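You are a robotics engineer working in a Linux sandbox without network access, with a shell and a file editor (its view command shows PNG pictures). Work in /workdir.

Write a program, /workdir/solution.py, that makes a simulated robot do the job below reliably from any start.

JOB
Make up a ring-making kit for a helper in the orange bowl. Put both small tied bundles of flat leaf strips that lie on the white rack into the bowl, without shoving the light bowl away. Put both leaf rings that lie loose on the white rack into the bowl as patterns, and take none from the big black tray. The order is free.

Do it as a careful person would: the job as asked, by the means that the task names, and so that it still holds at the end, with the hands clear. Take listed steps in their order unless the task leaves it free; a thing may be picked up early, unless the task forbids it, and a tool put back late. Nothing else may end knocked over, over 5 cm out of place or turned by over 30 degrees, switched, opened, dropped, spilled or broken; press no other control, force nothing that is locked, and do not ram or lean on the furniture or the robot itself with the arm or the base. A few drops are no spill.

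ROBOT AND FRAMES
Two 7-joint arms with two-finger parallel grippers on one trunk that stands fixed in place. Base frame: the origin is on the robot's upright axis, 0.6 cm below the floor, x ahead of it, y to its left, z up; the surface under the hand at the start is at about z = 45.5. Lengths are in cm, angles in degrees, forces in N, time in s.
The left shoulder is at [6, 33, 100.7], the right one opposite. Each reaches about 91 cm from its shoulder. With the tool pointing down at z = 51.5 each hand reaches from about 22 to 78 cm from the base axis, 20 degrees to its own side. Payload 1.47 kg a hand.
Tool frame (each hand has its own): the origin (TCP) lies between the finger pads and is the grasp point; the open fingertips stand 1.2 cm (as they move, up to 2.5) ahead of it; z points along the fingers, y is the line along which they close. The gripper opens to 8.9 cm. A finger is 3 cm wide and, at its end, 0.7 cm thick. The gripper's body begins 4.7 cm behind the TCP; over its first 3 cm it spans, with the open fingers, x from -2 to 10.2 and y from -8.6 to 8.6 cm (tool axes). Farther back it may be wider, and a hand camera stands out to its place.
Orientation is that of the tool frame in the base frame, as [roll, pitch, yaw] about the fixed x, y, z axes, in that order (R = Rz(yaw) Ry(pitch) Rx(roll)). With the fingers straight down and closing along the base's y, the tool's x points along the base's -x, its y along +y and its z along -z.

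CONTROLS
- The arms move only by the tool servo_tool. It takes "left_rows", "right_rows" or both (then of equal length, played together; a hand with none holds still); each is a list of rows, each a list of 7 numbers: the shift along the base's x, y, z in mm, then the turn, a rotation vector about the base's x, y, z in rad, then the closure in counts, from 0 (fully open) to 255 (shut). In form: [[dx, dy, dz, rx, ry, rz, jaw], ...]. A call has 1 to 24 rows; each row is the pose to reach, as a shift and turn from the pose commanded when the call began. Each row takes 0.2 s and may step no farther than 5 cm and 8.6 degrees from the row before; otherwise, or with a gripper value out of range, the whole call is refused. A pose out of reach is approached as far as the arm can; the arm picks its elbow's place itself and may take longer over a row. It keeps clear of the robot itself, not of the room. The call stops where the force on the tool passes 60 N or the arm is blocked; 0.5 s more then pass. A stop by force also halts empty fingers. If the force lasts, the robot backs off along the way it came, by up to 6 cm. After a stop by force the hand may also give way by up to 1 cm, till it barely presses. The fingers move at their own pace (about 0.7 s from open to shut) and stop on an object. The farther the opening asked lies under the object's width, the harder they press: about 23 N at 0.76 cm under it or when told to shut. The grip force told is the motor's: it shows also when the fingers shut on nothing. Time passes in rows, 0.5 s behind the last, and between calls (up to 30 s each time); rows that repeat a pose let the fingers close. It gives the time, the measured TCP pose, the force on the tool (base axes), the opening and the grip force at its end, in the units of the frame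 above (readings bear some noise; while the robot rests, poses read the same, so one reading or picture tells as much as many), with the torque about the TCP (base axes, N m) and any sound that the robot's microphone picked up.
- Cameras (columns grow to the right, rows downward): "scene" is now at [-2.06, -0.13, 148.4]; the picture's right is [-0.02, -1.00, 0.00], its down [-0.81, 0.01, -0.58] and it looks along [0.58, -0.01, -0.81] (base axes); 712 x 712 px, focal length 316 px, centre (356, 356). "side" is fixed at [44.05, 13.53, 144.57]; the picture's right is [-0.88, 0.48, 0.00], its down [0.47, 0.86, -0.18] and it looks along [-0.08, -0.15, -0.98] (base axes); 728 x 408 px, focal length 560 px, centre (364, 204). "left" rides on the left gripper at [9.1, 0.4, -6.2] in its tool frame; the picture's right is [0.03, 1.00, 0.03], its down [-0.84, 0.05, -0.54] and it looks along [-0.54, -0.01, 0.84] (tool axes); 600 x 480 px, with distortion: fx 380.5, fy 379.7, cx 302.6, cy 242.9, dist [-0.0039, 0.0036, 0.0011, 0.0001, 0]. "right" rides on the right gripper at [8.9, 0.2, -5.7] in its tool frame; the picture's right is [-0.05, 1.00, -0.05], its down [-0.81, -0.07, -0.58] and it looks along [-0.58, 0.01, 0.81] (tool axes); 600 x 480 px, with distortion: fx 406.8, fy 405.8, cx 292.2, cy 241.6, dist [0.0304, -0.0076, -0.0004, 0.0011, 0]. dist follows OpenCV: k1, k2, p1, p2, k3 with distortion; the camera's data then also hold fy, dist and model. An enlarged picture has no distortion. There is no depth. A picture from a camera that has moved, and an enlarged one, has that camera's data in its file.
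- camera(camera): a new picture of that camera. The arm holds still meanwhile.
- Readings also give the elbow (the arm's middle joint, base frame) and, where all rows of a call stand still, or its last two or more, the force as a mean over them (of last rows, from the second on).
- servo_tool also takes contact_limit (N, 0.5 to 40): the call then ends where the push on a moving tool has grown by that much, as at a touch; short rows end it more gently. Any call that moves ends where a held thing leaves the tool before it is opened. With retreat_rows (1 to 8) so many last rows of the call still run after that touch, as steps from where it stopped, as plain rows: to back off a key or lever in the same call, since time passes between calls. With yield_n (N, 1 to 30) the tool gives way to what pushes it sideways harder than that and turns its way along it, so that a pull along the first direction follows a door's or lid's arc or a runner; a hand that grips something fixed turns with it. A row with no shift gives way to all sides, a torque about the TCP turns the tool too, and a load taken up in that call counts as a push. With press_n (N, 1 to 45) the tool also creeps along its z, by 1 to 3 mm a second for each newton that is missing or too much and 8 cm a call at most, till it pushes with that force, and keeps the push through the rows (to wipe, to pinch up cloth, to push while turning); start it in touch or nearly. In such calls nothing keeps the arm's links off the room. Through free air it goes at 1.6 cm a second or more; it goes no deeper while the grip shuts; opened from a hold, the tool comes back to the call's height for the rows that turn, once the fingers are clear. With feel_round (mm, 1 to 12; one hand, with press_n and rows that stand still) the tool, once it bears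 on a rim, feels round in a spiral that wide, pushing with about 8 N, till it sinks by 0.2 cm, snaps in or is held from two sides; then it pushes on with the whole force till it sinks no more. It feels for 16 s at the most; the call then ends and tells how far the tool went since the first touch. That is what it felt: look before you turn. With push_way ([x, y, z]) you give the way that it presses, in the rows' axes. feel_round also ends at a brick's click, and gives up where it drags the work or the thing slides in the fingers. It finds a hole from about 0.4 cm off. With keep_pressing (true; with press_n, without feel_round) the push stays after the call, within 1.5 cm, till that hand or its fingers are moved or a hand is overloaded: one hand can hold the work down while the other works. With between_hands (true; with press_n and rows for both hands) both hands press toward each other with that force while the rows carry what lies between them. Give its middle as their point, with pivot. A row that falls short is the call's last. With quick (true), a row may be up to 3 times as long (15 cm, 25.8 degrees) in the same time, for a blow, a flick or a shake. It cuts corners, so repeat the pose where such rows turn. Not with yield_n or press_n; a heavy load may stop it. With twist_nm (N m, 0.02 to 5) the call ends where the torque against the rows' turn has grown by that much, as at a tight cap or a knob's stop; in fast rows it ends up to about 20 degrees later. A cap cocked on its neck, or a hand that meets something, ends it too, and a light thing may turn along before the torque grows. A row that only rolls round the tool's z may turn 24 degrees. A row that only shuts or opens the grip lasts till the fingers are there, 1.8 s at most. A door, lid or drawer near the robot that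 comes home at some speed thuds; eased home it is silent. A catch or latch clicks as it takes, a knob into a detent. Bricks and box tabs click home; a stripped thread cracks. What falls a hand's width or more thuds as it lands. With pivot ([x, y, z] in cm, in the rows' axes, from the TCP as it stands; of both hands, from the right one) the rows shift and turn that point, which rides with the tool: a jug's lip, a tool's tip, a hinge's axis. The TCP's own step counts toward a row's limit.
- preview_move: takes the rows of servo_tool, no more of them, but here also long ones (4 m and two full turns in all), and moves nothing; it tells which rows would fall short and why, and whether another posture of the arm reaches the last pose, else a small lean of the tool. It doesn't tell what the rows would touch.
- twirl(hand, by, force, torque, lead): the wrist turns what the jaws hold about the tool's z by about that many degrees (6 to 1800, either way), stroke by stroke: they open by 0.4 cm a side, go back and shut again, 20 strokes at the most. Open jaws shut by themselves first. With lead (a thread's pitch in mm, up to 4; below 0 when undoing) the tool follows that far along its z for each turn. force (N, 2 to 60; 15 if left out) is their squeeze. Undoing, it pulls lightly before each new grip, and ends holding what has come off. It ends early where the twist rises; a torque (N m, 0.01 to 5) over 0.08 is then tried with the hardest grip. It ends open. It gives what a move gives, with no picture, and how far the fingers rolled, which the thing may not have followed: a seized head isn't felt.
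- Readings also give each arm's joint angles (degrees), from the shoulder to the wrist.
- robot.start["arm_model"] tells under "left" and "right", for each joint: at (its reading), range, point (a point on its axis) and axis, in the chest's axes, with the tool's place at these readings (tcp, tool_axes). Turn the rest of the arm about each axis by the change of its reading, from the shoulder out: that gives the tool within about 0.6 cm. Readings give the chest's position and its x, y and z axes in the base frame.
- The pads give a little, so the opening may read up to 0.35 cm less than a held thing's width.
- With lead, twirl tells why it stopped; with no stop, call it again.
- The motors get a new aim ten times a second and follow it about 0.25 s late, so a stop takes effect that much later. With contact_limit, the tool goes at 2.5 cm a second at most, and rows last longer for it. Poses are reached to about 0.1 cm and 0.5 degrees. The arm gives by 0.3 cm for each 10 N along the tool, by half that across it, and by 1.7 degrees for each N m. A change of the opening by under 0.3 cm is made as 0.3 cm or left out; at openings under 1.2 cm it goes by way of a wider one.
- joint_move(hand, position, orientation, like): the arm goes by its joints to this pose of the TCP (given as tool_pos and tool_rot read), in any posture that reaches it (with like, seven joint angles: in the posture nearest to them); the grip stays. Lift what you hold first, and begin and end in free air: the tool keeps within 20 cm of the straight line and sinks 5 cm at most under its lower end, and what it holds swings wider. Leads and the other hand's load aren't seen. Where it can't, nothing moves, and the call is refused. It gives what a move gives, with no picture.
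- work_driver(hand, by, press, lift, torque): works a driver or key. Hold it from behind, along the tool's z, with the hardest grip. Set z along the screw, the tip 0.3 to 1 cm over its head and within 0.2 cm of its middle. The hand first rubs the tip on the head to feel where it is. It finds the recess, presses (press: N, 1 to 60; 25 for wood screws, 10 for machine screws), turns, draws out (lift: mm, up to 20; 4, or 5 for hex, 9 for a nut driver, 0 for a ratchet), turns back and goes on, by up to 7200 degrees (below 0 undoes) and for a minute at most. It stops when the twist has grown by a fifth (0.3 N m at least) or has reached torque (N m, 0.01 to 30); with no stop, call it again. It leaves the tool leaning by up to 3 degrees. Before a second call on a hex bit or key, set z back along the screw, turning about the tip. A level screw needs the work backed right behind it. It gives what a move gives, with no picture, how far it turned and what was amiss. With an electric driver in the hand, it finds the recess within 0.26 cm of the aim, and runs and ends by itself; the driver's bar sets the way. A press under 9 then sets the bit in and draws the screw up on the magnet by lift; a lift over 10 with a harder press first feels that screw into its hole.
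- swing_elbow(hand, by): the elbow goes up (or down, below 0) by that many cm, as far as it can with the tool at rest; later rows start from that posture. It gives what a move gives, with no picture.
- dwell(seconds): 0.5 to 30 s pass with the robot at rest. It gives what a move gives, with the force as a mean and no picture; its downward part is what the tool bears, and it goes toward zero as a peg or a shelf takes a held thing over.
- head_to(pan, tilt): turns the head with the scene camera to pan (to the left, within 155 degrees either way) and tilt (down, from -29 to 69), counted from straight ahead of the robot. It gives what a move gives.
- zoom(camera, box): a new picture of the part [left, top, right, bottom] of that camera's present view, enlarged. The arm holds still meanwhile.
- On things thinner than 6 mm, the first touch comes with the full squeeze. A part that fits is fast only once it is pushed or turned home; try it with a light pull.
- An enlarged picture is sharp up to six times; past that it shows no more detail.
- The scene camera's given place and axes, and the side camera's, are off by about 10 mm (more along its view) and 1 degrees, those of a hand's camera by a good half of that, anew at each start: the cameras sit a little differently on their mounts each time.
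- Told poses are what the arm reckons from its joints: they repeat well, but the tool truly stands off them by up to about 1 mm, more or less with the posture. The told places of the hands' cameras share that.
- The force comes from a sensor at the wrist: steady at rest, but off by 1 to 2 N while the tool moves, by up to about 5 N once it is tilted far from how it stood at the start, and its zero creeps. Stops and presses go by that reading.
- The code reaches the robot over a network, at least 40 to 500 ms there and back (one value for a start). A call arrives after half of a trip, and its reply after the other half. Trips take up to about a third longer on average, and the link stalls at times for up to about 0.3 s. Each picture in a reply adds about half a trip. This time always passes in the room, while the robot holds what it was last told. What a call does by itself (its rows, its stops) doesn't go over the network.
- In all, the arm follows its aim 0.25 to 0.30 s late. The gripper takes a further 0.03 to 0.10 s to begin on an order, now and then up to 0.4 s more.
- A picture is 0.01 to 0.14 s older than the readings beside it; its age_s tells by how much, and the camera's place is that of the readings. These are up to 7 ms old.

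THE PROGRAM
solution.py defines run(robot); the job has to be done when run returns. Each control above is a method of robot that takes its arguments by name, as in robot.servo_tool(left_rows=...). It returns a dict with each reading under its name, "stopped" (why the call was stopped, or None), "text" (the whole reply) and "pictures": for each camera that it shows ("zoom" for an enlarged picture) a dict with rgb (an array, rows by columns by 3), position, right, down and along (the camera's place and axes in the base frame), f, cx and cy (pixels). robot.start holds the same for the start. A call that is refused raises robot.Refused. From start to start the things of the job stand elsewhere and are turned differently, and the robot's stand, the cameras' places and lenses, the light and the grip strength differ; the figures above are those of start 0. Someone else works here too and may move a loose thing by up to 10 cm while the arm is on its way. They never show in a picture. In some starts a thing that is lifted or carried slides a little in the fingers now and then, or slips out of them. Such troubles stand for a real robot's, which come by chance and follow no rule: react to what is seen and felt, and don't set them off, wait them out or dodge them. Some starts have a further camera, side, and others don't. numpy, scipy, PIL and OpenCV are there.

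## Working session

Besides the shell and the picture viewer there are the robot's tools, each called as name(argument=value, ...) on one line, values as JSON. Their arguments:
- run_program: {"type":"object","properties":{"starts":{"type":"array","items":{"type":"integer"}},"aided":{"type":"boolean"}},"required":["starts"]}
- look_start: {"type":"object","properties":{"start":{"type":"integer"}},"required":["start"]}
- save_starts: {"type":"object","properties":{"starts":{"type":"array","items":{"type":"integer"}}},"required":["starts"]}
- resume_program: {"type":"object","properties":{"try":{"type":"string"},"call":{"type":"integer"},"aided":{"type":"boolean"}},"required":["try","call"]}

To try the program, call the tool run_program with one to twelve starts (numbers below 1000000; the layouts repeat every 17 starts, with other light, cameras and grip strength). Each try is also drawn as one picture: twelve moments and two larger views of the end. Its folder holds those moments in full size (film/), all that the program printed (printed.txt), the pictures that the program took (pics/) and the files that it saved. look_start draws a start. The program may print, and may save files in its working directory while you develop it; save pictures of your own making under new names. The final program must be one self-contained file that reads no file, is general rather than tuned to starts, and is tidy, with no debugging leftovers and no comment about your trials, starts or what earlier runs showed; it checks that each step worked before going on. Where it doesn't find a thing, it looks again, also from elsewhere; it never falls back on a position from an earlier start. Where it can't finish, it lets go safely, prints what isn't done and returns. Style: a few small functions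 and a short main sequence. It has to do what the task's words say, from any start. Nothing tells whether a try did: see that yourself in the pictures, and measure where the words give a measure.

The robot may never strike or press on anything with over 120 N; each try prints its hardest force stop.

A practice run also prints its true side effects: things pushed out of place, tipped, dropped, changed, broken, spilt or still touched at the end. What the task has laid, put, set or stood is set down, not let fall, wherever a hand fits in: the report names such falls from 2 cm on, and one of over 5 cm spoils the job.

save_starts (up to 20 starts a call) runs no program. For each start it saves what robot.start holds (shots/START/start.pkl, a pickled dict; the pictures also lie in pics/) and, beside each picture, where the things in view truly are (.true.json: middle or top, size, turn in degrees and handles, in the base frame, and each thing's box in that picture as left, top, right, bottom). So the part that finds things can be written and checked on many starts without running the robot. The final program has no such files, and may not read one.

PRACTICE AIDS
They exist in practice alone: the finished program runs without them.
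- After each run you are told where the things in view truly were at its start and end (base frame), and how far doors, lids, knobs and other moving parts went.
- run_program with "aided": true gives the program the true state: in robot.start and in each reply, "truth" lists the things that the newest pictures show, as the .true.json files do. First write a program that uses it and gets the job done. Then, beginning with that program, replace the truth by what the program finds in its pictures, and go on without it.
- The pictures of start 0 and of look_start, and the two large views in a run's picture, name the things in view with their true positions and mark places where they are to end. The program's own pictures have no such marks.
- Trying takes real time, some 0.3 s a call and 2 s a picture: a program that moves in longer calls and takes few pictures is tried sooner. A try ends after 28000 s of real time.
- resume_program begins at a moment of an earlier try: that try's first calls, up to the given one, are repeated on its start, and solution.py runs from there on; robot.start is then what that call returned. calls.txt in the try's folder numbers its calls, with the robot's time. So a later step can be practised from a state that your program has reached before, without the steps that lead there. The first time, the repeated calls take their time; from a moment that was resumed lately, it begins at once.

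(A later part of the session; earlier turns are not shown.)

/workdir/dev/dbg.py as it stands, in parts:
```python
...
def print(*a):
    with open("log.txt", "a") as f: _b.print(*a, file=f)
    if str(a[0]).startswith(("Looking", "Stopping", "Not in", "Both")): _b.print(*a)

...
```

```bash
cd /workdir/dev; cat > creep.py <<'E'
import sys,glob,numpy as np,itertools
for d in sorted(r for a in sys.argv[1:] for r in glob.glob(f'/workdir/runs/{a}*')):
    print(d[-12:]); R=[l.split() for l in open(d+'/log.txt') if l.startswith('REL')]
    for n,g in itertools.groupby(R,lambda r:r[1]):
        g=list(g); P=np.array([r[5:11] for r in g],float); out=[]
        for i in range(1,len(g)):
            dd=P[i]-P[i-1]
            if np.abs(dd[:3]).max()>0.22 or 'STOP' in g[i][4]: out.append('%d%s(%.1f,%.1f|t%d)'%(i,g[i][4],dd[0],dd[2],P[i,3]))
        k=-2 if abs(P[-1,2])>4.5 and len(P)>1 else -1
        print(' ',g[0][2][0],g[0][3],g[0][4],'n',len(g),'x %.1f>%.1f z %.1f>%.1f'%(P[0,0],P[k,0],P[0,2],P[k,2]),'o %.2f F %.1f'%(P[0,4],np.median(P[:,5])),*out)
E
python3 creep.py 066
```

```text
066_start130
  r 0.91 grip n 14 x 0.2>0.2 z 1.4>1.4 o 3.65 F 0.9
  r 0.91 grip n 14 x 0.2>0.2 z 1.9>1.9 o 3.53 F 3.3
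  r 0.91 grip n 14 x 0.2>0.2 z 1.5>1.5 o 3.65 F 0.7
  r 0.91 grip n 14 x 0.3>0.3 z 1.9>2.0 o 3.57 F 0.9
  r 0.91 grip n 14 x 0.2>0.2 z 1.5>1.5 o 3.69 F 0.8
  r 0.91 grip n 14 x 0.3>0.3 z 1.8>1.8 o 3.53 F 1.2
  b 0.5 grip n 20 x -0.2>-0.1 z 1.5>1.5 o 3.12 F 25.8
066_start131
  r 0.91 grip n 14 x 0.1>0.2 z 1.6>1.6 o 3.65 F 0.9
  r 0.91 grip n 10 x 0.1>0.1 z 2.1>2.0 o 3.68 F 0.6 9shift-STOP(0.7,10.2|t90)
  r 0.91 grip n 14 x 0.1>0.1 z 1.5>1.6 o 3.60 F 1.0
  r 0.91 grip n 14 x 0.1>0.1 z 1.6>1.6 o 3.65 F 0.9
  r 0.91 grip n 14 x 0.2>0.2 z 1.6>1.6 o 3.60 F 0.9
  r 0.91 grip n 14 x 0.1>0.1 z 1.6>1.6 o 3.60 F 0.6
  b 0.5 grip n 20 x 2.3>2.4 z 2.7>3.1 o 3.47 F 24.5 2shift(0.1,0.2|t5) 11spin(-0.2,0.4|t7)
066_start135
  r 0.91 grip n 14 x 0.1>0.1 z 1.8>1.7 o 3.67 F 1.3
  r 0.91 grip n 12 x 0.1>-1.1 z 1.8>10.7 o 3.72 F 1.5 10shift(-1.1,8.8|t3) 11spin-STOP(-4.1,0.3|t0)
  r 0.91 grip n 4 x 0.1>0.1 z 2.7>2.6 o 3.80 F 2.5 3shift-STOP(4.4,8.1|t5)
  r 0.91 grip n 14 x 0.2>0.2 z 1.3>1.3 o 3.72 F 2.2
  r 0.91 grip n 13 x 0.2>0.2 z 1.4>1.5 o 3.67 F 1.5 12spin-STOP(0.1,9.5|t176)
  r 0.91 grip n 14 x 0.2>0.3 z 1.4>1.6 o 3.63 F 2.7 12spin-STOP(-0.0,0.1|t173)
  b 0.5 grip n 20 x -0.2>-0.1 z 1.7>2.6 o 3.32 F 22.8 6spin(0.1,0.2|t0) 11spin(-0.1,0.5|t0) 16shift(0.0,0.3|t1)
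```

```bash
cd /workdir; ls; ls dev; diff dev/main.py dev/main_v10.py && echo same; wc -l dev/main.py dev/final_v4.py solution.py
```

```text
cache
dev
pics
runs
shots
solution.py
start0
tools_show.py
base.py
bowltrack.py
build.py
cam.py
clouds.py
collect.py
creep.py
data.py
dbg.py
drops.py
ed.py
exp_113.py
exp_48.py
exp_close.py
exp_corner.py
exp_creep.py
exp_lift.py
exp_moved.py
exp_one.py
exp_rep.py
exp_shuttle.py
exp_turn.py
exp_wall.py
fake.py
falls.py
final_v1.py
final_v2.py
final_v3.py
final_v4.py
gap.py
gap2.py
gap3.py
gap4.py
held.py
lastpics.py
load.py
lowlook.py
main.py
main_v1.py
main_v10.py
main_v2.py
main_v3.py
main_v4.py
main_v5.py
main_v6.py
main_v7.py
main_v8.py
main_v9.py
mont.py
onrim.py
p1.py
p1_old.py
p2.py
redetect.py
remeasure.py
replan.py
resid.py
rg2.py
ringgrips.py
rl.py
sizes.py
sizes2.py
slides.py
strip.py
strips.py
stub.py
t1.py
t10.py
t11.py
t2.py
t3.py
t4.py
t5.py
t6.py
t7.py
t8.py
t9.py
tallmaps.py
trayplot.py
vis.py
same
  1209 dev/main.py
  1188 dev/final_v4.py
  1308 solution.py
  3705 total
```

```bash
cd /workdir; sed -n 1,420p dev/main.py
```

```text
"""Put the two loose leaf rings and the two tied strip bundles into the orange bowl.

Lengths are in cm and angles in degrees, in the base frame. A tool pose is
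[x, y, z, heading, roll, pitch]: heading is where the hand's camera stands out to,
roll tilts the closing line, and pitch swings the fingers toward the heading.
"""
import contextlib
import copy
import itertools
from dataclasses import dataclass, replace

import cv2
import numpy as np
from scipy import ndimage
from scipy.optimize import least_squares, minimize
from scipy.spatial.transform import Rotation

UP = np.array([0.0, 0.0, 1.0])
FULL_OPENING, TRUNK_RADIUS = 8.89, 17.0
EASY_POSTURE = [-18, 0, 0, 140, 0, 40, -118]
HOVER = 6.5  # how far before a grip the hand slows down
CARRYING_STEP = 2.0  # how far a loaded hand goes in one row
CAMERA_ON_TOOL, CAMERA_AIM = np.array([9.0, 0.0, -6.0]), 24.0  # aimed a little beside the fingers
SURVEY_HEIGHT = 39.0
# Camera place and aim, from the bowl toward the rack's back and toward the tray, and the wrist's twist.
SURVEY = [((3, -6), (2, -7), 80), ((-2, 0), (0, -2), 130), ((-2, 11), (0, 8), 95), ((0, 23), (2, 20), 60),
          ((6, 33), (7, 24), 110), ((12, 22), (12, 20), 135), ((12, 7), (12, 4), 100), ((17, -2), (17, 1), 75),
          ((22, 10), (26, 13), 55), ((25, 21), (30, 19), 45), ((22, 33), (27, 23), 70)]
# Length, width and height of the things, for a bowl of 10 cm radius.
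SIZES = {"ring": np.array([4.0, 4.0, 3.35]), "bundle": np.array([16.8, 3.65, 2.65])}
SHAPES = {"ring": np.array([(np.cos(a), np.sin(a), z) for a in np.arange(18) * np.pi / 9 for z in (-1, 1)]),
          "bundle": np.array(list(itertools.product(np.linspace(-1, 1, 25), (-1, 0, 1), (-1, 1))))}
# The bowl's inside: radii as shares of the rim's radius, and heights as shares of the rim's height.
BOWL_PROFILE = (0.39, 0.53, 0.68, 0.74, 0.96), (0.115, 0.185, 0.28, 0.345, 1.0)
GRIPS = {"ring": (0.91, 0.88), "bundle": (0.5,)}  # the openings to try, as shares of the width; rings crush
HARDEST_GRIP, SLIDING_PUSH = {"ring": 10, "bundle": 60}, {"ring": 2, "bundle": 5}  # in N
HOPELESS = 40  # the cost from which on a pose is not tried
WANTED, PATIENCE = 2, 6  # things of each kind; further tries for one of them


class Trouble(Exception):
    """A step did not work out."""


class OutOfReach(Trouble):
    """This hand finds no way to a thing."""


class FellShort(Trouble):
    """The arm did not get where it was sent."""


# ---------------------------------------------------------------- geometry

def unit(degrees):
    return np.array([np.cos(np.radians(degrees)), np.sin(np.radians(degrees)), 0.0])


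def bearing(vector):
    return np.degrees(np.arctan2(vector[..., 1], vector[..., 0]))


def wrap(degrees):
    return (degrees + 180) % 360 - 180


def turn(angles):
    return Rotation.from_euler("ZXY", np.asarray(angles) * [1, 1, -1], degrees=True).as_matrix()


def angles_of(turns):
    return Rotation.from_matrix(turns).as_euler("ZXY", degrees=True) * [1, 1, -1]


def tool_axes(pose):
    return turn(pose[..., 3:]) * [1, -1, -1]


def tip_lead(opening):
    """How far the fingertips stand ahead of the TCP."""
    return np.interp(opening, [0, 2, 3.7, 5.4, 6.8, 8.9], [2.45, 2.5, 2.4, 2.2, 1.9, 1.2])


def lattice(*axes):
    return np.stack(np.meshgrid(*axes, indexing="ij"), -1).reshape(-1, len(axes))


# ---------------------------------------------------------------- pictures

class View:
    """A picture without lens distortion, with the pose of its camera."""

    def __init__(self, picture):
        self.lens = np.array([[picture["f"], 0, picture["cx"]],
                              [0, picture.get("fy", picture["f"]), picture["cy"]], [0, 0, 1.0]])
        distortion = np.array(picture.get("dist", np.zeros(5)), float)
        rgb = np.ascontiguousarray(picture["rgb"], np.uint8)
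        self.rgb = cv2.undistort(rgb, self.lens, distortion)
        self.valid = cv2.undistort(np.full(rgb.shape[:2], 255, np.uint8), self.lens, distortion) // 255
        self.told_eye = np.array(picture["position"], float)
        self.told_turn = Rotation.from_matrix(np.array([picture[k] for k in ("right", "down", "along")]).T)
        self.remount(np.zeros(6))

    def remount(self, error):
        self.eye = self.told_eye + self.told_turn.apply(error[:3])
        self.axes = (self.told_turn * Rotation.from_rotvec(error[3:], degrees=True)).as_matrix()

    def mask_fingers(self, pose, opening):
        for side in (-1, 1):
            corners = [[x, side * (opening / 2 + y), tip_lead(opening) - back] for x in (-1.8, 1.8)
                       for y, back in ((-0.4, -0.4), (1.2, -0.4), (1.9, 3.5), (4, 5), (-0.4, 5))]
            pixels = self.project(pose[:3] + corners @ tool_axes(pose).T)
            cv2.fillConvexPoly(self.valid, cv2.convexHull(pixels.astype(np.int32)), 0)

    def white(self):
        """The colour cast, from the palest pixels."""
        pixels = self.rgb[self.rgb.max(2) < 250].astype(float)
        pale = np.median(pixels[pixels.min(1) >= np.percentile(pixels.min(1), 92)], 0) + 1
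        return pale / pale.mean()

    def classify(self, white):
        rgb = cv2.GaussianBlur((self.rgb / white).astype(np.float32), (0, 0), 0.9)
        red, green, blue = cv2.split(rgb)
        hue, saturation, value = cv2.split(cv2.cvtColor(rgb, cv2.COLOR_RGB2HSV))
        self.greenness = (green - 0.75 * red - 0.25 * blue) / (green + 15)
        self.redness = red - green
        self.orange = (hue > 12) & (hue < 52) & (saturation > 0.55) & (value > 55)
        self.light = np.log(rgb.mean(2) + 20)
        self.layers = np.dstack([np.clip(self.greenness, 0, 0.13), self.valid])

    def discount_bowl(self, bowl):
        """Inside the rim, where the light turns leaves brown, count what is not orange as leaf."""
        rim = bowl.top + SHAPES["ring"] * [bowl.radius - 0.4, bowl.radius - 0.4, 0]
        inside = filled(self.project(rim), self.valid.shape) > 0
        if np.sum(inside & self.orange) > 100:
            share = self.redness[inside] / np.median(self.redness[inside & self.orange])
            self.layers[inside, 0] = np.clip(0.2 * (0.7 - share), 0, 0.11)

    def project(self, points):
        pixels = (points - self.eye) @ self.axes @ self.lens.T
        return pixels[..., :2] / np.maximum(pixels[..., 2:], 0.3)

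    def rays(self, pixels):
        rays = np.c_[pixels, np.ones(len(pixels))] @ np.linalg.inv(self.lens).T @ self.axes.T
        return rays / np.linalg.norm(rays, axis=1, keepdims=True)

    def on_level(self, pixels, z):
        rays = self.rays(pixels)
        return self.eye + rays * ((z - self.eye[2]) / np.minimum(rays[:, 2], -0.05))[:, None]

    def level_map(self, z):
        """The homography from x, y at height z to pixels."""
        return self.lens @ self.axes.T @ np.c_[np.eye(3)[:, :2], z * UP - self.eye]


def sample(image, pixels):
    return cv2.remap(np.asarray(image, np.float32), pixels.astype(np.float32), None, cv2.INTER_LINEAR)


def filled(pixels, shape):
    """A mask of the convex hull of some pixels."""
    return cv2.fillConvexPoly(np.zeros(shape, np.uint8), cv2.convexHull((16 * pixels).astype(np.int32)), 1, shift=4)


def blend(views, images, points):
    """The mean of the views' images at a grid of points."""
    total = count = 0
    for view, image in zip(views, images):
        pixels = view.project(points)
        seen = sample(view.valid, pixels)
        total, count = total + seen * sample(image, pixels), count + seen
    return total / np.maximum(count, min(len(views), 1.5))


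def level_grid(centre, reach, cell, heading=0.0):
    """Points round a centre; the first index runs along the heading, the second to its left."""
    steps = np.arange(-round(reach / cell), round(reach / cell) + 1) * cell
    return centre + steps[:, None, None] * unit(heading) + steps[None, :, None] * unit(heading + 90)


def mount_error(views):
    """The shift and turn of a hand's camera that make its pictures agree with one another."""
    sift = cv2.SIFT_create(2500, contrastThreshold=0.015)
    found = [(v, *sift.detectAndCompute(cv2.cvtColor(v.rgb, cv2.COLOR_RGB2GRAY), v.valid)) for v in views]
    pairs = []
    for (a, keys_a, looks_a), (b, keys_b, looks_b) in itertools.combinations(found, 2):
        if 4 < np.linalg.norm(a.eye - b.eye) < 28 and min(len(keys_a), len(keys_b)) > 10:
            matches = [keys_a[m.queryIdx].pt + keys_b[m.trainIdx].pt
                       for m, other in cv2.BFMatcher().knnMatch(looks_a, looks_b, k=2)
                       if m.distance < 0.75 * other.distance]
            pairs.append((a, b, np.reshape(matches, (-1, 4))))

    def misses(error):
        for view in views:
            view.remount(error)
        out = [0.5 * error]
        for a, b, pixels in pairs:
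            normals = np.cross(a.rays(pixels[:, :2]), b.eye - a.eye)
            out.append(400 * np.sum(normals * b.rays(pixels[:, 2:]), 1) / np.linalg.norm(normals, axis=1))
        return np.concatenate(out)

    error = np.zeros(6)
    for scale in (8, 3, 1):
        error = least_squares(misses, error, loss="cauchy", f_scale=scale).x
    return error


# ---------------------------------------------------------------- the bowl and the workplace

@dataclass
class Bowl:
    top: np.ndarray  # the middle of the rim
    radius: float


def orange_outlines(view):
    mask = cv2.morphologyEx(view.orange.astype(np.uint8), cv2.MORPH_OPEN, np.ones((3, 3)))
    return [c[:, 0] for c in cv2.findContours(mask, cv2.RETR_EXTERNAL, cv2.CHAIN_APPROX_NONE)[0] if len(c) > 60]


def spot_bowl(view, z):
    """The roundest orange patch of a bowl's size in a head picture, put at height z."""
    best, best_fill = None, 0.65
    for outline in orange_outlines(view):
        flat = view.on_level(outline, z)[:, :2].astype(np.float32)
        centre, radius = cv2.minEnclosingCircle(flat)
        fill = cv2.contourArea(flat) / (np.pi * radius ** 2)
        if 6.5 < radius < 13 and np.hypot(*centre) < 100 and fill > best_fill:
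            best, best_fill = Bowl(np.r_[centre, z], radius), fill
    return best


def back_of(bowl, heading):
    """The direction along the tray's rim that leads away from the robot."""
    along = unit(heading + 90)
    return along if along @ bowl.top > 0 else -along


def spot_tray(view, bowl):
    """A point on the tray's near rim, and the heading across it: a long dark band
    with the pale rack before it and nothing but leaves behind it."""
    cell, reach = 0.5, 70
    grey = view.greenness < 0.05
    bright = np.percentile(sample(view.light, view.project(level_grid(bowl.top, 22, cell))), 93)
    cues = [grey & (view.light > bright - 0.5) & (view.greenness > -0.04), grey & (view.light < bright - 0.7),
            np.clip((view.greenness - 0.035) / 0.08, 0, 1)]
    across, gaps = np.arange(0, reach, cell), np.arange(14, 44, cell)

    def band(cue, start, end):
        return np.array([cue[(across >= gap + start) & (across < gap + end)].mean() for gap in gaps])

    best = (-np.inf, None, None)
    for heading in range(0, 360, 2):
        along = np.arange(-8, 36, cell)[:, None] * back_of(bowl, heading)
        pixels = view.project(bowl.top + across[:, None, None] * unit(heading) + along)
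        pale, dark, leaf = (sample(cue, pixels).mean(1) for cue in cues)
        score = band(pale, -9, -3) * band(dark, 0, 1) * np.maximum(band(leaf - 3 * pale, 2, 26), 0) ** 2
        if score.max() > best[0]:
            best = (score.max(), bowl.top + gaps[np.argmax(score)] * unit(heading), heading)
    return best[1:]


def fit_bowl(views, guess, known_size=False, close_up=False):
    """The rim's circle from the edges of the orange patches; None if too little of it shows.
    Close up, a short arc will do if the guess doesn't explain it."""
    edges = []
    for view in views:
        inner = cv2.erode(view.valid, np.ones((7, 7)), borderValue=0)
        patches = [o for o in orange_outlines(view) if cv2.contourArea(o) > 1500 and
                   np.linalg.norm(view.on_level(o, guess.top[2]).mean(0) - guess.top) < 18]
        if patches:
            pixels = np.concatenate(patches)
            hull = cv2.polylines(np.zeros_like(inner), [cv2.convexHull(pixels)], True, 1, 5)
            edges.append((view, pixels[(inner * hull)[pixels[:, 1], pixels[:, 0]] > 0]))
    if sum(len(pixels) for _, pixels in edges) < 80:
        return None
    start = np.r_[guess.top, guess.radius]

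    def spokes(free):
        circle = np.r_[free, start[len(free):]]
        return np.concatenate([v.on_level(pixels, circle[2]) for v, pixels in edges]) - circle[:3], circle

    def misses(free):
        lines, circle = spokes(free)
        return np.linalg.norm(lines, axis=1) - circle[3]

    def arc(free):
        return 10 * len(np.unique(bearing(spokes(free)[0][abs(misses(free)) < 0.35]) // 10))

    free = start[:2 if known_size else 4]
    for scale in (3, 0.6, 0.15):
        free = least_squares(misses, free, loss="cauchy", f_scale=scale).x
    circle = spokes(free)[1]
    if arc(free) >= (arc(start) + 50 if close_up else 100) and 7 < circle[3] < 13:
        return Bowl(circle[:3], circle[3])
    return guess if known_size and arc(start) >= 60 else None


def rack_height(views, centre, bowl):
    """The level under the bowl's rim at which the rack's bars coincide in all views."""
    bars = [v.light - cv2.GaussianBlur(v.light, (0, 0), 10) for v in views]
    levels = bowl.top[2] - np.arange(3.5, 10, 0.08)
    return max(levels, key=lambda z: np.var(blend(views, bars, level_grid(np.r_[centre[:2], z], 12, 0.2))))


def stereo_heights(view, others, floor):
    """The height of what each pixel of the halved view shows; NaN where the others don't confirm it."""
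    def halved(image):
        return cv2.resize(image.astype(np.float32), None, fx=0.5, fy=0.5, interpolation=cv2.INTER_AREA)

    def mean(image):
        return cv2.blur(image, (5, 5))

    half = np.array([[0.5, 0, -0.25], [0, 0.5, -0.25], [0, 0, 1]])
    own = halved(view.light) - 4
    own_mean, own_spread = mean(own), mean(own * own) - mean(own) ** 2
    layers = [(other, halved(other.light) - 4, halved(other.valid)) for other in others]
    best, heights = np.full_like(own, 0.6), np.full_like(own, np.nan)
    for z in floor + SURVEY_HEIGHT - 1 / np.linspace(1 / (SURVEY_HEIGHT + 1), 1 / (SURVEY_HEIGHT - 19), 100):
        first = second = np.zeros_like(own)
        for other, *images in layers:
            warp = half @ other.level_map(z) @ np.linalg.inv(half @ view.level_map(z))
            light, seen = (cv2.warpPerspective(image, warp, own.shape[::-1], flags=cv2.INTER_LINEAR | cv2.WARP_INVERSE_MAP)
                           for image in images)
            level = mean(light)
            likeness = 2 * (mean(light * own) - level * own_mean) / (mean(light * light) - level ** 2 + own_spread + 1e-4)
            likeness *= mean(seen) > 0.99
            first, second = np.maximum(first, likeness), np.maximum(second, np.minimum(first, likeness))
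        score = mean(first + second) / 2 + (0.15 if abs(z - floor) < 0.4 else 0)
        heights[score > best] = z
        best = np.maximum(best, score)
    return np.where(mean(halved(view.valid)) > 0.99, heights, np.nan)


def point_cloud(views, floor):
    """Surface points, and for each the number of views that agree on it and its greenness."""
    maps = [stereo_heights(v, sorted(views, key=lambda o: np.linalg.norm(o.eye - v.eye))[1:6], floor) for v in views]
    points = np.concatenate([v.on_level(np.argwhere(np.isfinite(m))[:, ::-1] * 2 + 0.5, m[np.isfinite(m)])
                             for v, m in zip(views, maps)])
    greenness = np.concatenate([v.greenness[::2, ::2][np.isfinite(m)] for v, m in zip(views, maps)])
    votes = sum(abs(ndimage.map_coordinates(m, v.project(points).T[::-1] / 2 - 0.25, order=0) - points[:, 2]) < 0.45
                for v, m in zip(views, maps))
    return points[votes >= 2], votes[votes >= 2], greenness[votes >= 2]


def fit_tray(points, floor, rim, heading):
    """Refine the tray's near rim: the longest level line of points near the rough one.
    Gives a point on its outer top edge and the heading across it."""
    near = points[(abs((points - rim) @ unit(heading)) < 7) & (abs(points[:, 2] - floor - 8.5) < 3.5)] - rim
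    best = (0, None, None)
    for angle in heading + np.arange(-10, 10.1, 0.5):
        cells = np.c_[near @ unit(angle), near[:, 2] + rim[2] - floor, near @ unit(angle + 90)]
        counts, (across, high, _) = np.histogramdd(cells, (np.arange(-7, 7, 0.25), np.arange(5, 12, 0.25), np.arange(-40, 40, 1.5)))
        length = np.minimum(ndimage.uniform_filter(counts, (3, 3, 1)), 0.5).sum(2)
        i, j = np.unravel_index(np.argmax(length), length.shape)
        if length[i, j] > best[0]:
            best = (length[i, j], angle, cells[(abs(cells[:, 0] - across[i]) < 1.5) & (abs(cells[:, 1] - high[j] - 0.12) < 0.5)])
    length, angle, cells = best
    if length < 5:
        raise Trouble("the tray's rim is not in the pictures")
    edge = rim + unit(angle) * (np.median(cells[:, 0]) - 0.9)
    return np.r_[edge[:2], floor + np.median(cells[:, 1])], angle


class Site:
    """The workplace as measured: the rack's height, the bowl, the tray's rim, the room round them, the things."""
    CELL, REACH, TALL = 0.5, 60, 19.0

    def __init__(self, views, bowl, rim, heading):
        self.bowl, self.rim, self.heading, self.things = fit_bowl(views, bowl), rim, heading, []
        if self.bowl is None:
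            raise Trouble("the bowl is not in the hand's pictures")
        self.measure(views)
        self.update(views)

    @property
    def back(self):
        return back_of(self.bowl, self.heading)

    def measure(self, views):
        self.floor = rack_height(views, self.rim - 12 * unit(self.heading) + 10 * self.back, self.bowl)
        points, votes, greenness = point_cloud(views, self.floor)
        self.rim, self.heading = fit_tray(points[(votes >= 3) & (greenness < 0.04)], self.floor, self.rim, self.heading)
        self.centre = np.r_[(self.rim - 15 * unit(self.heading) + 15 * self.back)[:2], self.floor]
        self.grid = level_grid(self.centre, self.REACH, self.CELL)
        self.room = self.CELL * ndimage.distance_transform_edt(~self.map_tall(points, votes))

    def map_tall(self, points, votes):
        """Where the crate, the plants and the wall stand; what wasn't seen to be low counts as tall."""
        low, high = np.zeros((2, *self.grid.shape[:2]), bool)
        at_bowl = self.from_bowl(points) < self.bowl.radius + 2
        raised = points[:, 2] > np.where(at_bowl, self.bowl.top[2] + 1.5, self.floor + 4.2)
        for thing in self.things:
            raised &= thing.distance(points) > 2
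        low[self.cells(points[~raised & (votes >= 3)])] = high[self.cells(points[raised])] = True
        known = (((self.grid - self.bowl.top) @ self.back < -self.bowl.radius) | (self.past_rim(self.grid) > -2)
                 | self.over_bowl(self.grid))
        patches, count = ndimage.label(ndimage.binary_dilation(high) & ~known)
        support = np.bincount(patches[self.cells(points[raised & (votes >= 3)])], minlength=count + 1)
        dbg("support", np.sort(support[1:])[::-1][:14]) #DBG
        unseen = ~(ndimage.binary_closing(low, iterations=2) | known | (self.past_rim(self.grid) > -12))
        tall = ndimage.binary_opening(unseen, iterations=5) | (support[patches] >= 110) & (patches > 0)
        return ndimage.binary_closing(np.pad(tall, 6, "edge"), iterations=6)[6:-6, 6:-6] & ~known

    def follow_bowl(self, views, close_up=False):
        """Find the bowl anew, with what it holds; False if the views show too little of it."""
        bowl = fit_bowl(views, self.bowl, known_size=True, close_up=close_up)
        dbg("bowl now", bowl and bowl.top.round(2)) #DBG
        if bowl:
            for thing in self.things:
                thing.centre = thing.centre + (bowl.top - self.bowl.top) * self.over_bowl(thing.centre)
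            for view in views:
                view.discount_bowl(bowl)
            self.bowl = bowl
        return bowl is not None

    def update(self, views):
        """Find all things anew. Those that were put into the bowl and are hidden there still count."""
        if not self.follow_bowl(views):
            raise Trouble("the bowl is no longer in sight")
```

```bash
cd /workdir; sed -n 420,820p dev/main.py
```

```text
            raise Trouble("the bowl is no longer in sight")
        known, self.things = {kind: self.in_bowl(kind) for kind in SIZES}, []
        found = find_things(views, self)
        for kind in SIZES:
            seen = [thing for thing in found if thing.kind == kind]
            inside = [thing for thing in seen if self.contains(thing)]
            if len(inside) <= len(known[kind]):
                seen = known[kind] + [thing for thing in seen if thing not in inside]
            self.things += seen[:WANTED]

    def contains(self, thing):
        """Whether a thing lies in the bowl, rather than beside it or across its rim."""
        return (self.from_bowl(thing.centre) < self.bowl.radius - thing.size[0] / 4
                and thing.points()[:, 2].min() < self.bowl.top[2] - 0.9)

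    def in_bowl(self, kind):
        return [thing for thing in self.things if thing.kind == kind and self.contains(thing)]

    def missing(self):
        return [kind for kind in SIZES for _ in range(WANTED - len(self.in_bowl(kind)))]

    def without(self, thing):
        site = copy.copy(self)
        site.things = [other for other in self.things if other is not thing]
        return site

    def cells(self, points):
        index = np.rint((points[..., :2] - self.grid[0, 0, :2]) / self.CELL).astype(int)
        return tuple(np.moveaxis(np.clip(index, 0, len(self.grid) - 1), -1, 0))

    def past_rim(self, points):
        return (points - self.rim) @ unit(self.heading)

    def from_bowl(self, points):
        return np.linalg.norm((points - self.bowl.top)[..., :2], axis=-1)

    def over_bowl(self, points):
        return self.from_bowl(points) < self.bowl.radius

    def bowl_inside(self, points):
        return self.floor + (self.bowl.top[2] - self.floor) * np.interp(self.from_bowl(points) / self.bowl.radius, *BOWL_PROFILE)

    def in_sight(self, view, point):
        """Whether a point lies in a view with neither the tray nor the bowl's wall before it."""
        def at_height(z):
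            return point + (view.eye - point) * (z - point[2]) / (view.eye[2] - point[2])

        return (sample(view.valid, view.project(point[None, None]))[0, 0] > 0.5
                and self.past_rim(at_height(self.rim[2])) < -0.2
                and self.over_bowl(at_height(self.bowl.top[2])) == self.over_bowl(point))

    def clearance(self, poses, shape):
        """For each pose, how near points that ride with the tool come to anything."""
        points = poses[:, None, :3] + shape @ tool_axes(poses).transpose(0, 2, 1)
        past, z = self.past_rim(points), points[..., 2]
        return np.min([np.maximum(-past, z - self.rim[2] - np.clip(0.35 * past, 0, 4.5)),
                       np.maximum(self.from_bowl(points) - self.bowl.radius, z - self.bowl_inside(points)),
                       np.maximum(self.room[self.cells(points)], z - self.floor - self.TALL) - 0.5,
                       np.linalg.norm(points[..., :2], axis=-1) - TRUNK_RADIUS,
                       *(thing.distance(points) + 0.6 for thing in self.things)], axis=(0, 2))


# ---------------------------------------------------------------- rings and bundles

@dataclass(eq=False)
class Thing:
    kind: str
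    centre: np.ndarray
    angles: np.ndarray  # heading, roll and pitch; a ring on its side has a roll of 90
    size: np.ndarray
    score: float = 0.0

    def points(self):
        return self.centre + (SHAPES[self.kind] * self.size / 2) @ turn(self.angles).T

    def distance(self, points):
        local = (points - self.centre) @ turn(self.angles)
        if self.kind == "ring":
            local[..., 0] = np.hypot(local[..., 0], local[..., 1])
        return np.max(abs(local) - self.size / 2, -1)

    def top_under(self, points):
        """The height of its upper face under some points; 0 beside it."""
        normal = turn(self.angles * [1, 0, 1])[:, 2]
        middle = points - np.outer((points - self.centre) @ normal / normal[2], UP)
        return (middle[:, 2] + self.size[2] / 2) * (self.distance(middle) < 0.3)

    def resting(self, site, others=()):
        """The thing let down on the rack, or on the bowl and what is in it."""
        points, ground = self.points(), site.floor
        if site.over_bowl(self.centre):
            ground = np.max([site.bowl_inside(points), *(other.top_under(points) for other in others)], 0)
        return replace(self, centre=self.centre + UP * np.max(ground - points[:, 2]))


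def likeness(views, site, thing):
    """How well a thing's silhouette, which lies just within its bounds, matches the leaf colour; 1 at best."""
    points, total, weight = replace(thing, size=0.95 * thing.size).points(), 0, 0
    neighbours = [other.points() for other in site.things if other.distance(points).min() < 4]
    for view in views:
        pixels = view.project(points)
        zoom = 9 * np.linalg.norm(thing.centre - view.eye) / view.lens[0, 0]
        shift = 10 - zoom * pixels.min(0)
        outline = zoom * pixels + shift
        leaf, seen = cv2.split(cv2.warpAffine(view.layers, np.c_[zoom * np.eye(2), shift],
                                              np.minimum(outline.max(0) + 11, 400).astype(int)))
        shape = filled(outline, leaf.shape)
        window = cv2.blur(shape.astype(np.float32), (17, 17)) > 0.03
        for other in neighbours:
            window &= shape >= filled(zoom * view.project(other) + shift, leaf.shape)
        if thing.kind == "ring" and not site.over_bowl(thing.centre):
            shape -= cv2.erode(filled(outline[::2], leaf.shape) & filled(outline[1::2], leaf.shape), None)
        used = window & (seen > 0.99)
        if used.sum() > 200:
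            spread = np.cov(cv2.GaussianBlur(shape.astype(np.float32), (0, 0), 1.1)[used], leaf[used])
            share = used.sum() / window.sum()
            total += share * spread[0, 1] / np.sqrt((spread[0, 0] + 1e-3) * (spread[1, 1] + 1e-4))
            weight += share
    return total / max(weight, 0.5 * min(len(views), 3))


def tie_clarity(views, bundle):
    """How clearly a string crosses the middle of a bundle's upper face; 1 at best."""
    top = bundle.centre + bundle.size / 2 * UP
    face = blend(views, [v.greenness for v in views], level_grid(top, 3, 0.05, bundle.angles[0])[:, 44:77:4])
    dip = ndimage.maximum_filter(ndimage.grey_closing(face, (21, 1)) - face, (7, 1))
    return min(ndimage.gaussian_filter1d(np.median(dip, 1), 3)[20:-20].max() / 0.055, 1)


def settle(views, site, thing, freely=False):
    """Shift and turn a thing till it fits the views. Freely, a ring can also grow and a bundle rise and slope."""
    def changed(step):
        x, y, spin, rise, slope = np.r_[step, 0, 0][:5]
        size = thing.size
        if thing.kind == "ring":
            size = size * np.clip(1 + rise / 8, 0.93, 1.17)
            rise = (size[2] - thing.size[2]) / 2
        return replace(thing, centre=thing.centre + [x, y, rise], size=size,
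                       angles=thing.angles + np.array([spin, 0, slope]) * 100 / size[0])

    free = 3 if not freely else 4 if thing.kind == "ring" else 5
    fit = minimize(lambda step: -likeness(views, site, changed(step)), np.zeros(free), method="Nelder-Mead",
                   options={"initial_simplex": 0.2 * free * (np.eye(free + 1, free) - 0.2),
                            "xatol": 0.05, "fatol": 0.003, "maxfev": 10 * free ** 2})
    return replace(changed(fit.x), score=-fit.fun)


def refind(view, site, thing, freely=False):
    """A thing as one close view shows it. A bundle needs its string in the middle, if that is in the picture."""
    seen = settle([view], site, thing, freely)
    if thing.kind == "bundle" and view.project(thing.centre + thing.size / 2 * UP)[1] < 0.92 * len(view.rgb):
        seen.score *= tie_clarity([view], seen)
    return seen


def stances(kind, size):
    """A thing in all its headings, for each way that it can lie, and how much doubt that way deserves."""
    def turned(roll, step):
        return [Thing(kind, np.zeros(3), np.array([heading, roll, 0.0]), size) for heading in range(0, 180, step)]

    return [(turned(0, 180), 0), (turned(90, 30), 0.08)] if kind == "ring" else [(turned(0, 6), 0)]


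def rough_places(views, site, shapes):
    """Where on the open rack and in the bowl the footprint of one of the shapes matches the leaf colour."""
    cell, model = 0.25, shapes[0]
    grid = level_grid(site.centre + 0.6 * model.size * UP, 42, cell)
    grid[site.over_bowl(grid), 2] = replace(model, centre=site.bowl.top).resting(site).centre[2]
    leaf = blend(views, [view.layers[..., 0] for view in views], grid) * (site.past_rim(grid) < 2)
    open_rack = (site.past_rim(grid) < 0.5) & (site.room[site.cells(grid)] > 0)
    scores = []
    for shape in shapes:
        beyond = shape.distance(level_grid(np.zeros(3), model.size[0] / 2 + 2, cell))
        wall = (beyond < 0.2) & ((beyond > -0.5) | (len(shapes) > 1))
        air = ~wall & (beyond < 1.5) & (abs(beyond) > 0.9)
        scores.append(cv2.filter2D(leaf, -1, wall / wall.sum() - air / air.sum()) * open_rack)
    best, which = np.max(scores, 0), np.argmax(scores, 0)
    peaks = map(tuple, np.argwhere((best == ndimage.maximum_filter(best, 13)) & (best > 0.02)))
    return [replace(shapes[which[at]], centre=grid[at]).resting(site)
            for at in sorted(peaks, key=lambda at: -best[at])[:12 if model.kind == "ring" else 4]]


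def fits(views, site, guess):
    """The things that a rough guess may be: a ring of some size, or a tied bundle that lies flat or propped up."""
    if guess.kind == "ring":
        for spin in (0, 90) if guess.angles[1] else (0,):  # on its side, a ring looks much the same crosswise
            yield settle(views, site, replace(guess, angles=guess.angles + [spin, 0, 0]), freely=True)
        return
    for propped in (False, True):
        guess = settle(views, site, replace(guess, centre=guess.centre + propped * UP), freely=propped)
        guess.score = guess.score * tie_clarity(views, guess) - 0.05 * propped
        yield guess
        if guess.score > 0.75:
            return


def find_things(views, site):
    """The bundles and rings on the open rack and in the bowl, the surest of each kind first."""
    def apart(thing):
        return all(other.distance(thing.centre) > 0.8 for other in found)

    found = []
    for kind in ("bundle", "ring"):
        fitted = []
        for shapes, doubt in stances(kind, SIZES[kind] * site.bowl.radius / 10):
            for guess in filter(apart, rough_places(views, site, shapes)):
                clear = [view for view in views if site.in_sight(view, guess.centre)]
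                if len(clear) >= 2:
                    fitted += [replace(thing, score=thing.score - doubt) for thing in fits(clear, site, guess)]
        for thing in sorted(fitted, key=lambda t: -t.score):
            if thing.score > 0.56 and apart(thing):
                found.append(thing)
            elif thing.score > 0.45 and apart(thing): dbg("   (weak", thing.kind, thing.centre.round(1), thing.angles.round(), round(thing.score, 2), ")") #DBG
    return found


# ---------------------------------------------------------------- the arms

def hand_shape(opening):
    """Points on the outside of the fingers, the gripper's body and its camera, in the tool frame."""
    def chain(*points):
        return np.concatenate([np.linspace(a, b, 5) for a, b in zip(points, points[1:])])

    lead, half = tip_lead(opening), opening / 2
    knuckle = np.array([0.8, 5.6 + 0.36 * opening, -3.8 - 0.38 * opening])
    side = chain((1.5, half, lead), (1.5, half + 0.7, lead), (1.5, half + 1.3, lead - 2), (1.5, half + 1.3, lead - 4.3),
                 knuckle, knuckle - 3 * UP, (3.8, 4.4, -15), (5, 5, -26))
    camera = chain((-5.7, 1.7, -8.5), (-2.4, 1.7, -4.7), (11, 1.7, -4.7), (11, 1.7, -10.5))
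    half_hand = np.concatenate([side, side * [0, 1, 1], side * [-1, 1, 1], camera])
    return np.concatenate([half_hand, half_hand * [1, -1, 1]])


def backed_off(poses, distance):
    return poses - np.asarray(distance)[..., None] * (tool_axes(poses)[..., 2] @ np.eye(3, 6))


def raised(pose, z):
    return backed_off(pose, (pose[2] - z) / tool_axes(pose)[2, 2])


def steps(stops, length):
    """Poses in short steps along some stops, without the first."""
    legs = []
    for a, b in zip(stops, stops[1:]):
        count = max(np.linalg.norm(b[:3] - a[:3]) / length, np.linalg.norm(b[3:] - a[3:]) / 6.5, 1)
        legs.append(np.linspace(a, b, int(np.ceil(count)) + 1)[1:])
    return np.concatenate(legs)


class Arm:
    def __init__(self, robot, side):
        self.robot, self.side, self.reading = robot, side, robot.start
        self.sign = 1 if side == "left" else -1
        self.shoulder = np.array([6.0, 33.0 * self.sign, 100.7])
        self.asked_opening, self.mount, self.white = FULL_OPENING, None, None
        self.tried = []  # the poses chosen since a thing last got into the bowl

    def read(self, name):
        return self.reading[f"{self.side}_{name}"]

    @property
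    def pose(self):
        axes = Rotation.from_euler("xyz", self.read("tool_rot"), degrees=True).as_matrix()
        return np.r_[self.read("tool_pos"), angles_of(axes * [1, -1, -1])]

    def holds(self):
        """Whether the fingers bear on a thing. A ring's push is faint and unsteady, so they feel a few times."""
        for _ in range(3):
            if self.read("grip_force") > 0.35:
                return self.read("opening") > 1.5
            self.reading = self.robot.dwell(seconds=0.5)
        return False

    def twist(self, poses):
        return self.sign * wrap(bearing(poses[..., :3] - self.shoulder) - poses[..., 3])

    def strain(self, poses):
        """0 for an easy pose, 1 and more where the arm is stretched or cramped, or its wrist bent or twisted far."""
        along = tool_axes(poses)[..., 2]
        wrist = poses[..., :3] - 24.7 * along
        span = wrist - self.shoulder
        axial, radial = np.sum(span * along, -1), np.linalg.norm(np.cross(span, along), axis=-1) - 7.6
        excess = [(np.hypot(axial, radial) - 59) / 3, (33 - np.linalg.norm(wrist[..., :2], axis=-1)) / 5,
                  (50 - np.degrees(np.arctan2(radial, axial))) / 30,
                  (abs(self.twist(poses) - 60) - 50) / 80, (abs(self.twist(poses)) - 150) / 15]
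        return np.sum(np.maximum(excess, 0) ** 2, 0)

    def unwound(self, stops):
        """The present pose and the stops, with headings that don't wind the wrist past its end."""
        stops = np.array([self.pose, *stops])
        stops[:, 3] = bearing(stops[:, :3] - self.shoulder) - self.sign * self.twist(stops)
        return stops

    def rows(self, poses):
        turns = Rotation.from_matrix(tool_axes(poses) @ tool_axes(self.pose).T).as_rotvec()
        jaw = np.clip(255 * (1 - self.asked_opening / FULL_OPENING), 0, 255)
        return {f"{self.side}_rows": np.c_[10 * (poses - self.pose)[:, :3], turns, np.full(len(poses), jaw)].tolist()}

    def can_go(self, stops):
        path = steps(self.unwound(stops), 4)
        text = self.robot.preview_move(**self.rows(path[::-(len(path) // 24 + 1)][::-1]))["text"]
        dbg("preview", text[:200]) #DBG
        return "would fall short" not in text

    def go(self, *stops, opening=None, step=4.5, **limits):
        """Move along the stops; raises Trouble where the move is cut short."""
        if opening is not None:
            self.asked_opening = opening
        path = steps(self.unwound(stops), step)
        for first in range(0, len(path), 24):
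            self.reading = self.robot.servo_tool(**self.rows(path[first:first + 24]), **limits)
            dbg_move(self, path[first:first + 24][-1]) #DBG
            if self.reading["stopped"]:
                raise Trouble(self.reading["stopped"])
        if np.any(abs(wrap(self.pose - path[-1])) > [1.2, 1.2, 1.2, 8, 8, 8]):
            raise FellShort(f"the {self.side} arm fell short of its goal")

    def set_fingers(self, opening):
        self.go(self.pose, self.pose, opening=opening)

    def squeeze(self, opening):
        """Close the fingers, in short steps at the end so as not to strike a soft thing."""
        for short in (0.64, 0.32, 0):
            for _ in range(3):  # an unsteady first touch can halt the fingers
                with contextlib.suppress(Trouble):
                    self.set_fingers(opening + short)
                    break

    def withdraw(self, z):
        """Draw the hand back along its fingers, as far as it can toward height z."""
        if self.pose[2] < z:
            with contextlib.suppress(FellShort):
                self.go(raised(self.pose, z), step=2.5)

    def let_go(self, floor):
        """Lower whatever is held till it touches, open the fingers and draw back."""
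        if self.holds():
            with contextlib.suppress(Trouble):
                self.go(np.r_[self.pose[:2], floor + 3, self.pose[3:]], contact_limit=3)
            self.set_fingers(self.read("opening") + 1.2)
        self.withdraw(floor + 24)

    def swing_to(self, pose):
        """Go by the joints to a pose high over the rack, into an easy posture."""
        orientation = Rotation.from_matrix(tool_axes(pose)).as_euler("xyz", degrees=True)
        try:
            self.reading = self.robot.joint_move(hand=self.side, position=pose[:3].tolist(),
                                                 orientation=orientation.tolist(), like=EASY_POSTURE)
            dbg("  swing"); dbg_move(self, pose) #DBG
        except self.robot.Refused:
            dbg("  swing refused") #DBG
            self.go(np.r_[self.pose[:2], pose[2], self.pose[3:]], pose)

    def park(self):
        """Go aside and up, out of the head camera's view."""
        self.swing_to(np.array([42, 45 * self.sign, 85, -100 * self.sign, 0, 0.0]))

    def picture(self):
        self.reading = self.robot.dwell(seconds=0.8)  # lets the arm come to rest
        view = View(self.robot.camera(camera=self.side)["pictures"][self.side])
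        view.mask_fingers(self.pose, self.read("opening"))
        if self.mount is not None:
            view.remount(self.mount)
            view.classify(self.white)
        return view

    def look(self, eye, target, twist):
        """Take a picture of a target from a place, with about that twist of the wrist."""
        headings = bearing(eye - self.shoulder) - self.sign * np.arange(twist, 20, -5)
        along = (target - eye) / np.linalg.norm(target - eye) @ turn(np.outer(headings, [1, 0, 0]))
        poses = np.c_[np.tile(eye, (len(headings), 1)), headings, np.degrees(np.arctan2(along[:, 1], -along[:, 2])),
                      CAMERA_AIM + np.degrees(np.arcsin(along[:, 0]))]
        poses[:, :3] -= tool_axes(poses) @ CAMERA_ON_TOOL
        pose = poses[np.argmin(self.strain(poses) + 0.2 * np.arange(len(poses)))]
        with contextlib.suppress(Trouble):
            self.go(pose, opening=FULL_OPENING)
        forearm, wrist = self.read("joint angles")[4:6]
        if forearm < -40 or wrist < -10 or np.linalg.norm(self.pose[:3] - pose[:3]) > 3:
            self.swing_to(pose)
        return self.picture()

    def survey(self, outlooks):
        """Take pictures from several places; the first time, calibrate the camera on them."""
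        views = [self.look(*outlook) for outlook in outlooks]
        if self.mount is None:
            self.mount, self.white = mount_error(views), np.median([view.white() for view in views], 0)
            for view in views:
                view.remount(self.mount)
                view.classify(self.white)
        return views


# ---------------------------------------------------------------- planning

def route(arm, site, goal, shape):
    """The stops of the lowest way over the rack on which the hand and its load stay clear."""
    start, end = arm.unwound([goal])
    span = (end - start)[:3]
    corner = np.r_[(span @ site.back) * site.back - span / 2, 0, 0, 0]
    enough = min(1, site.clearance(np.array([start, end]), shape).min()) - 0.1
    for rise, detour in itertools.product((0, 1.5, 3, 5, 9, 14), (0, -0.3, 0.3, -0.6, 0.6, -1, 1)):
```

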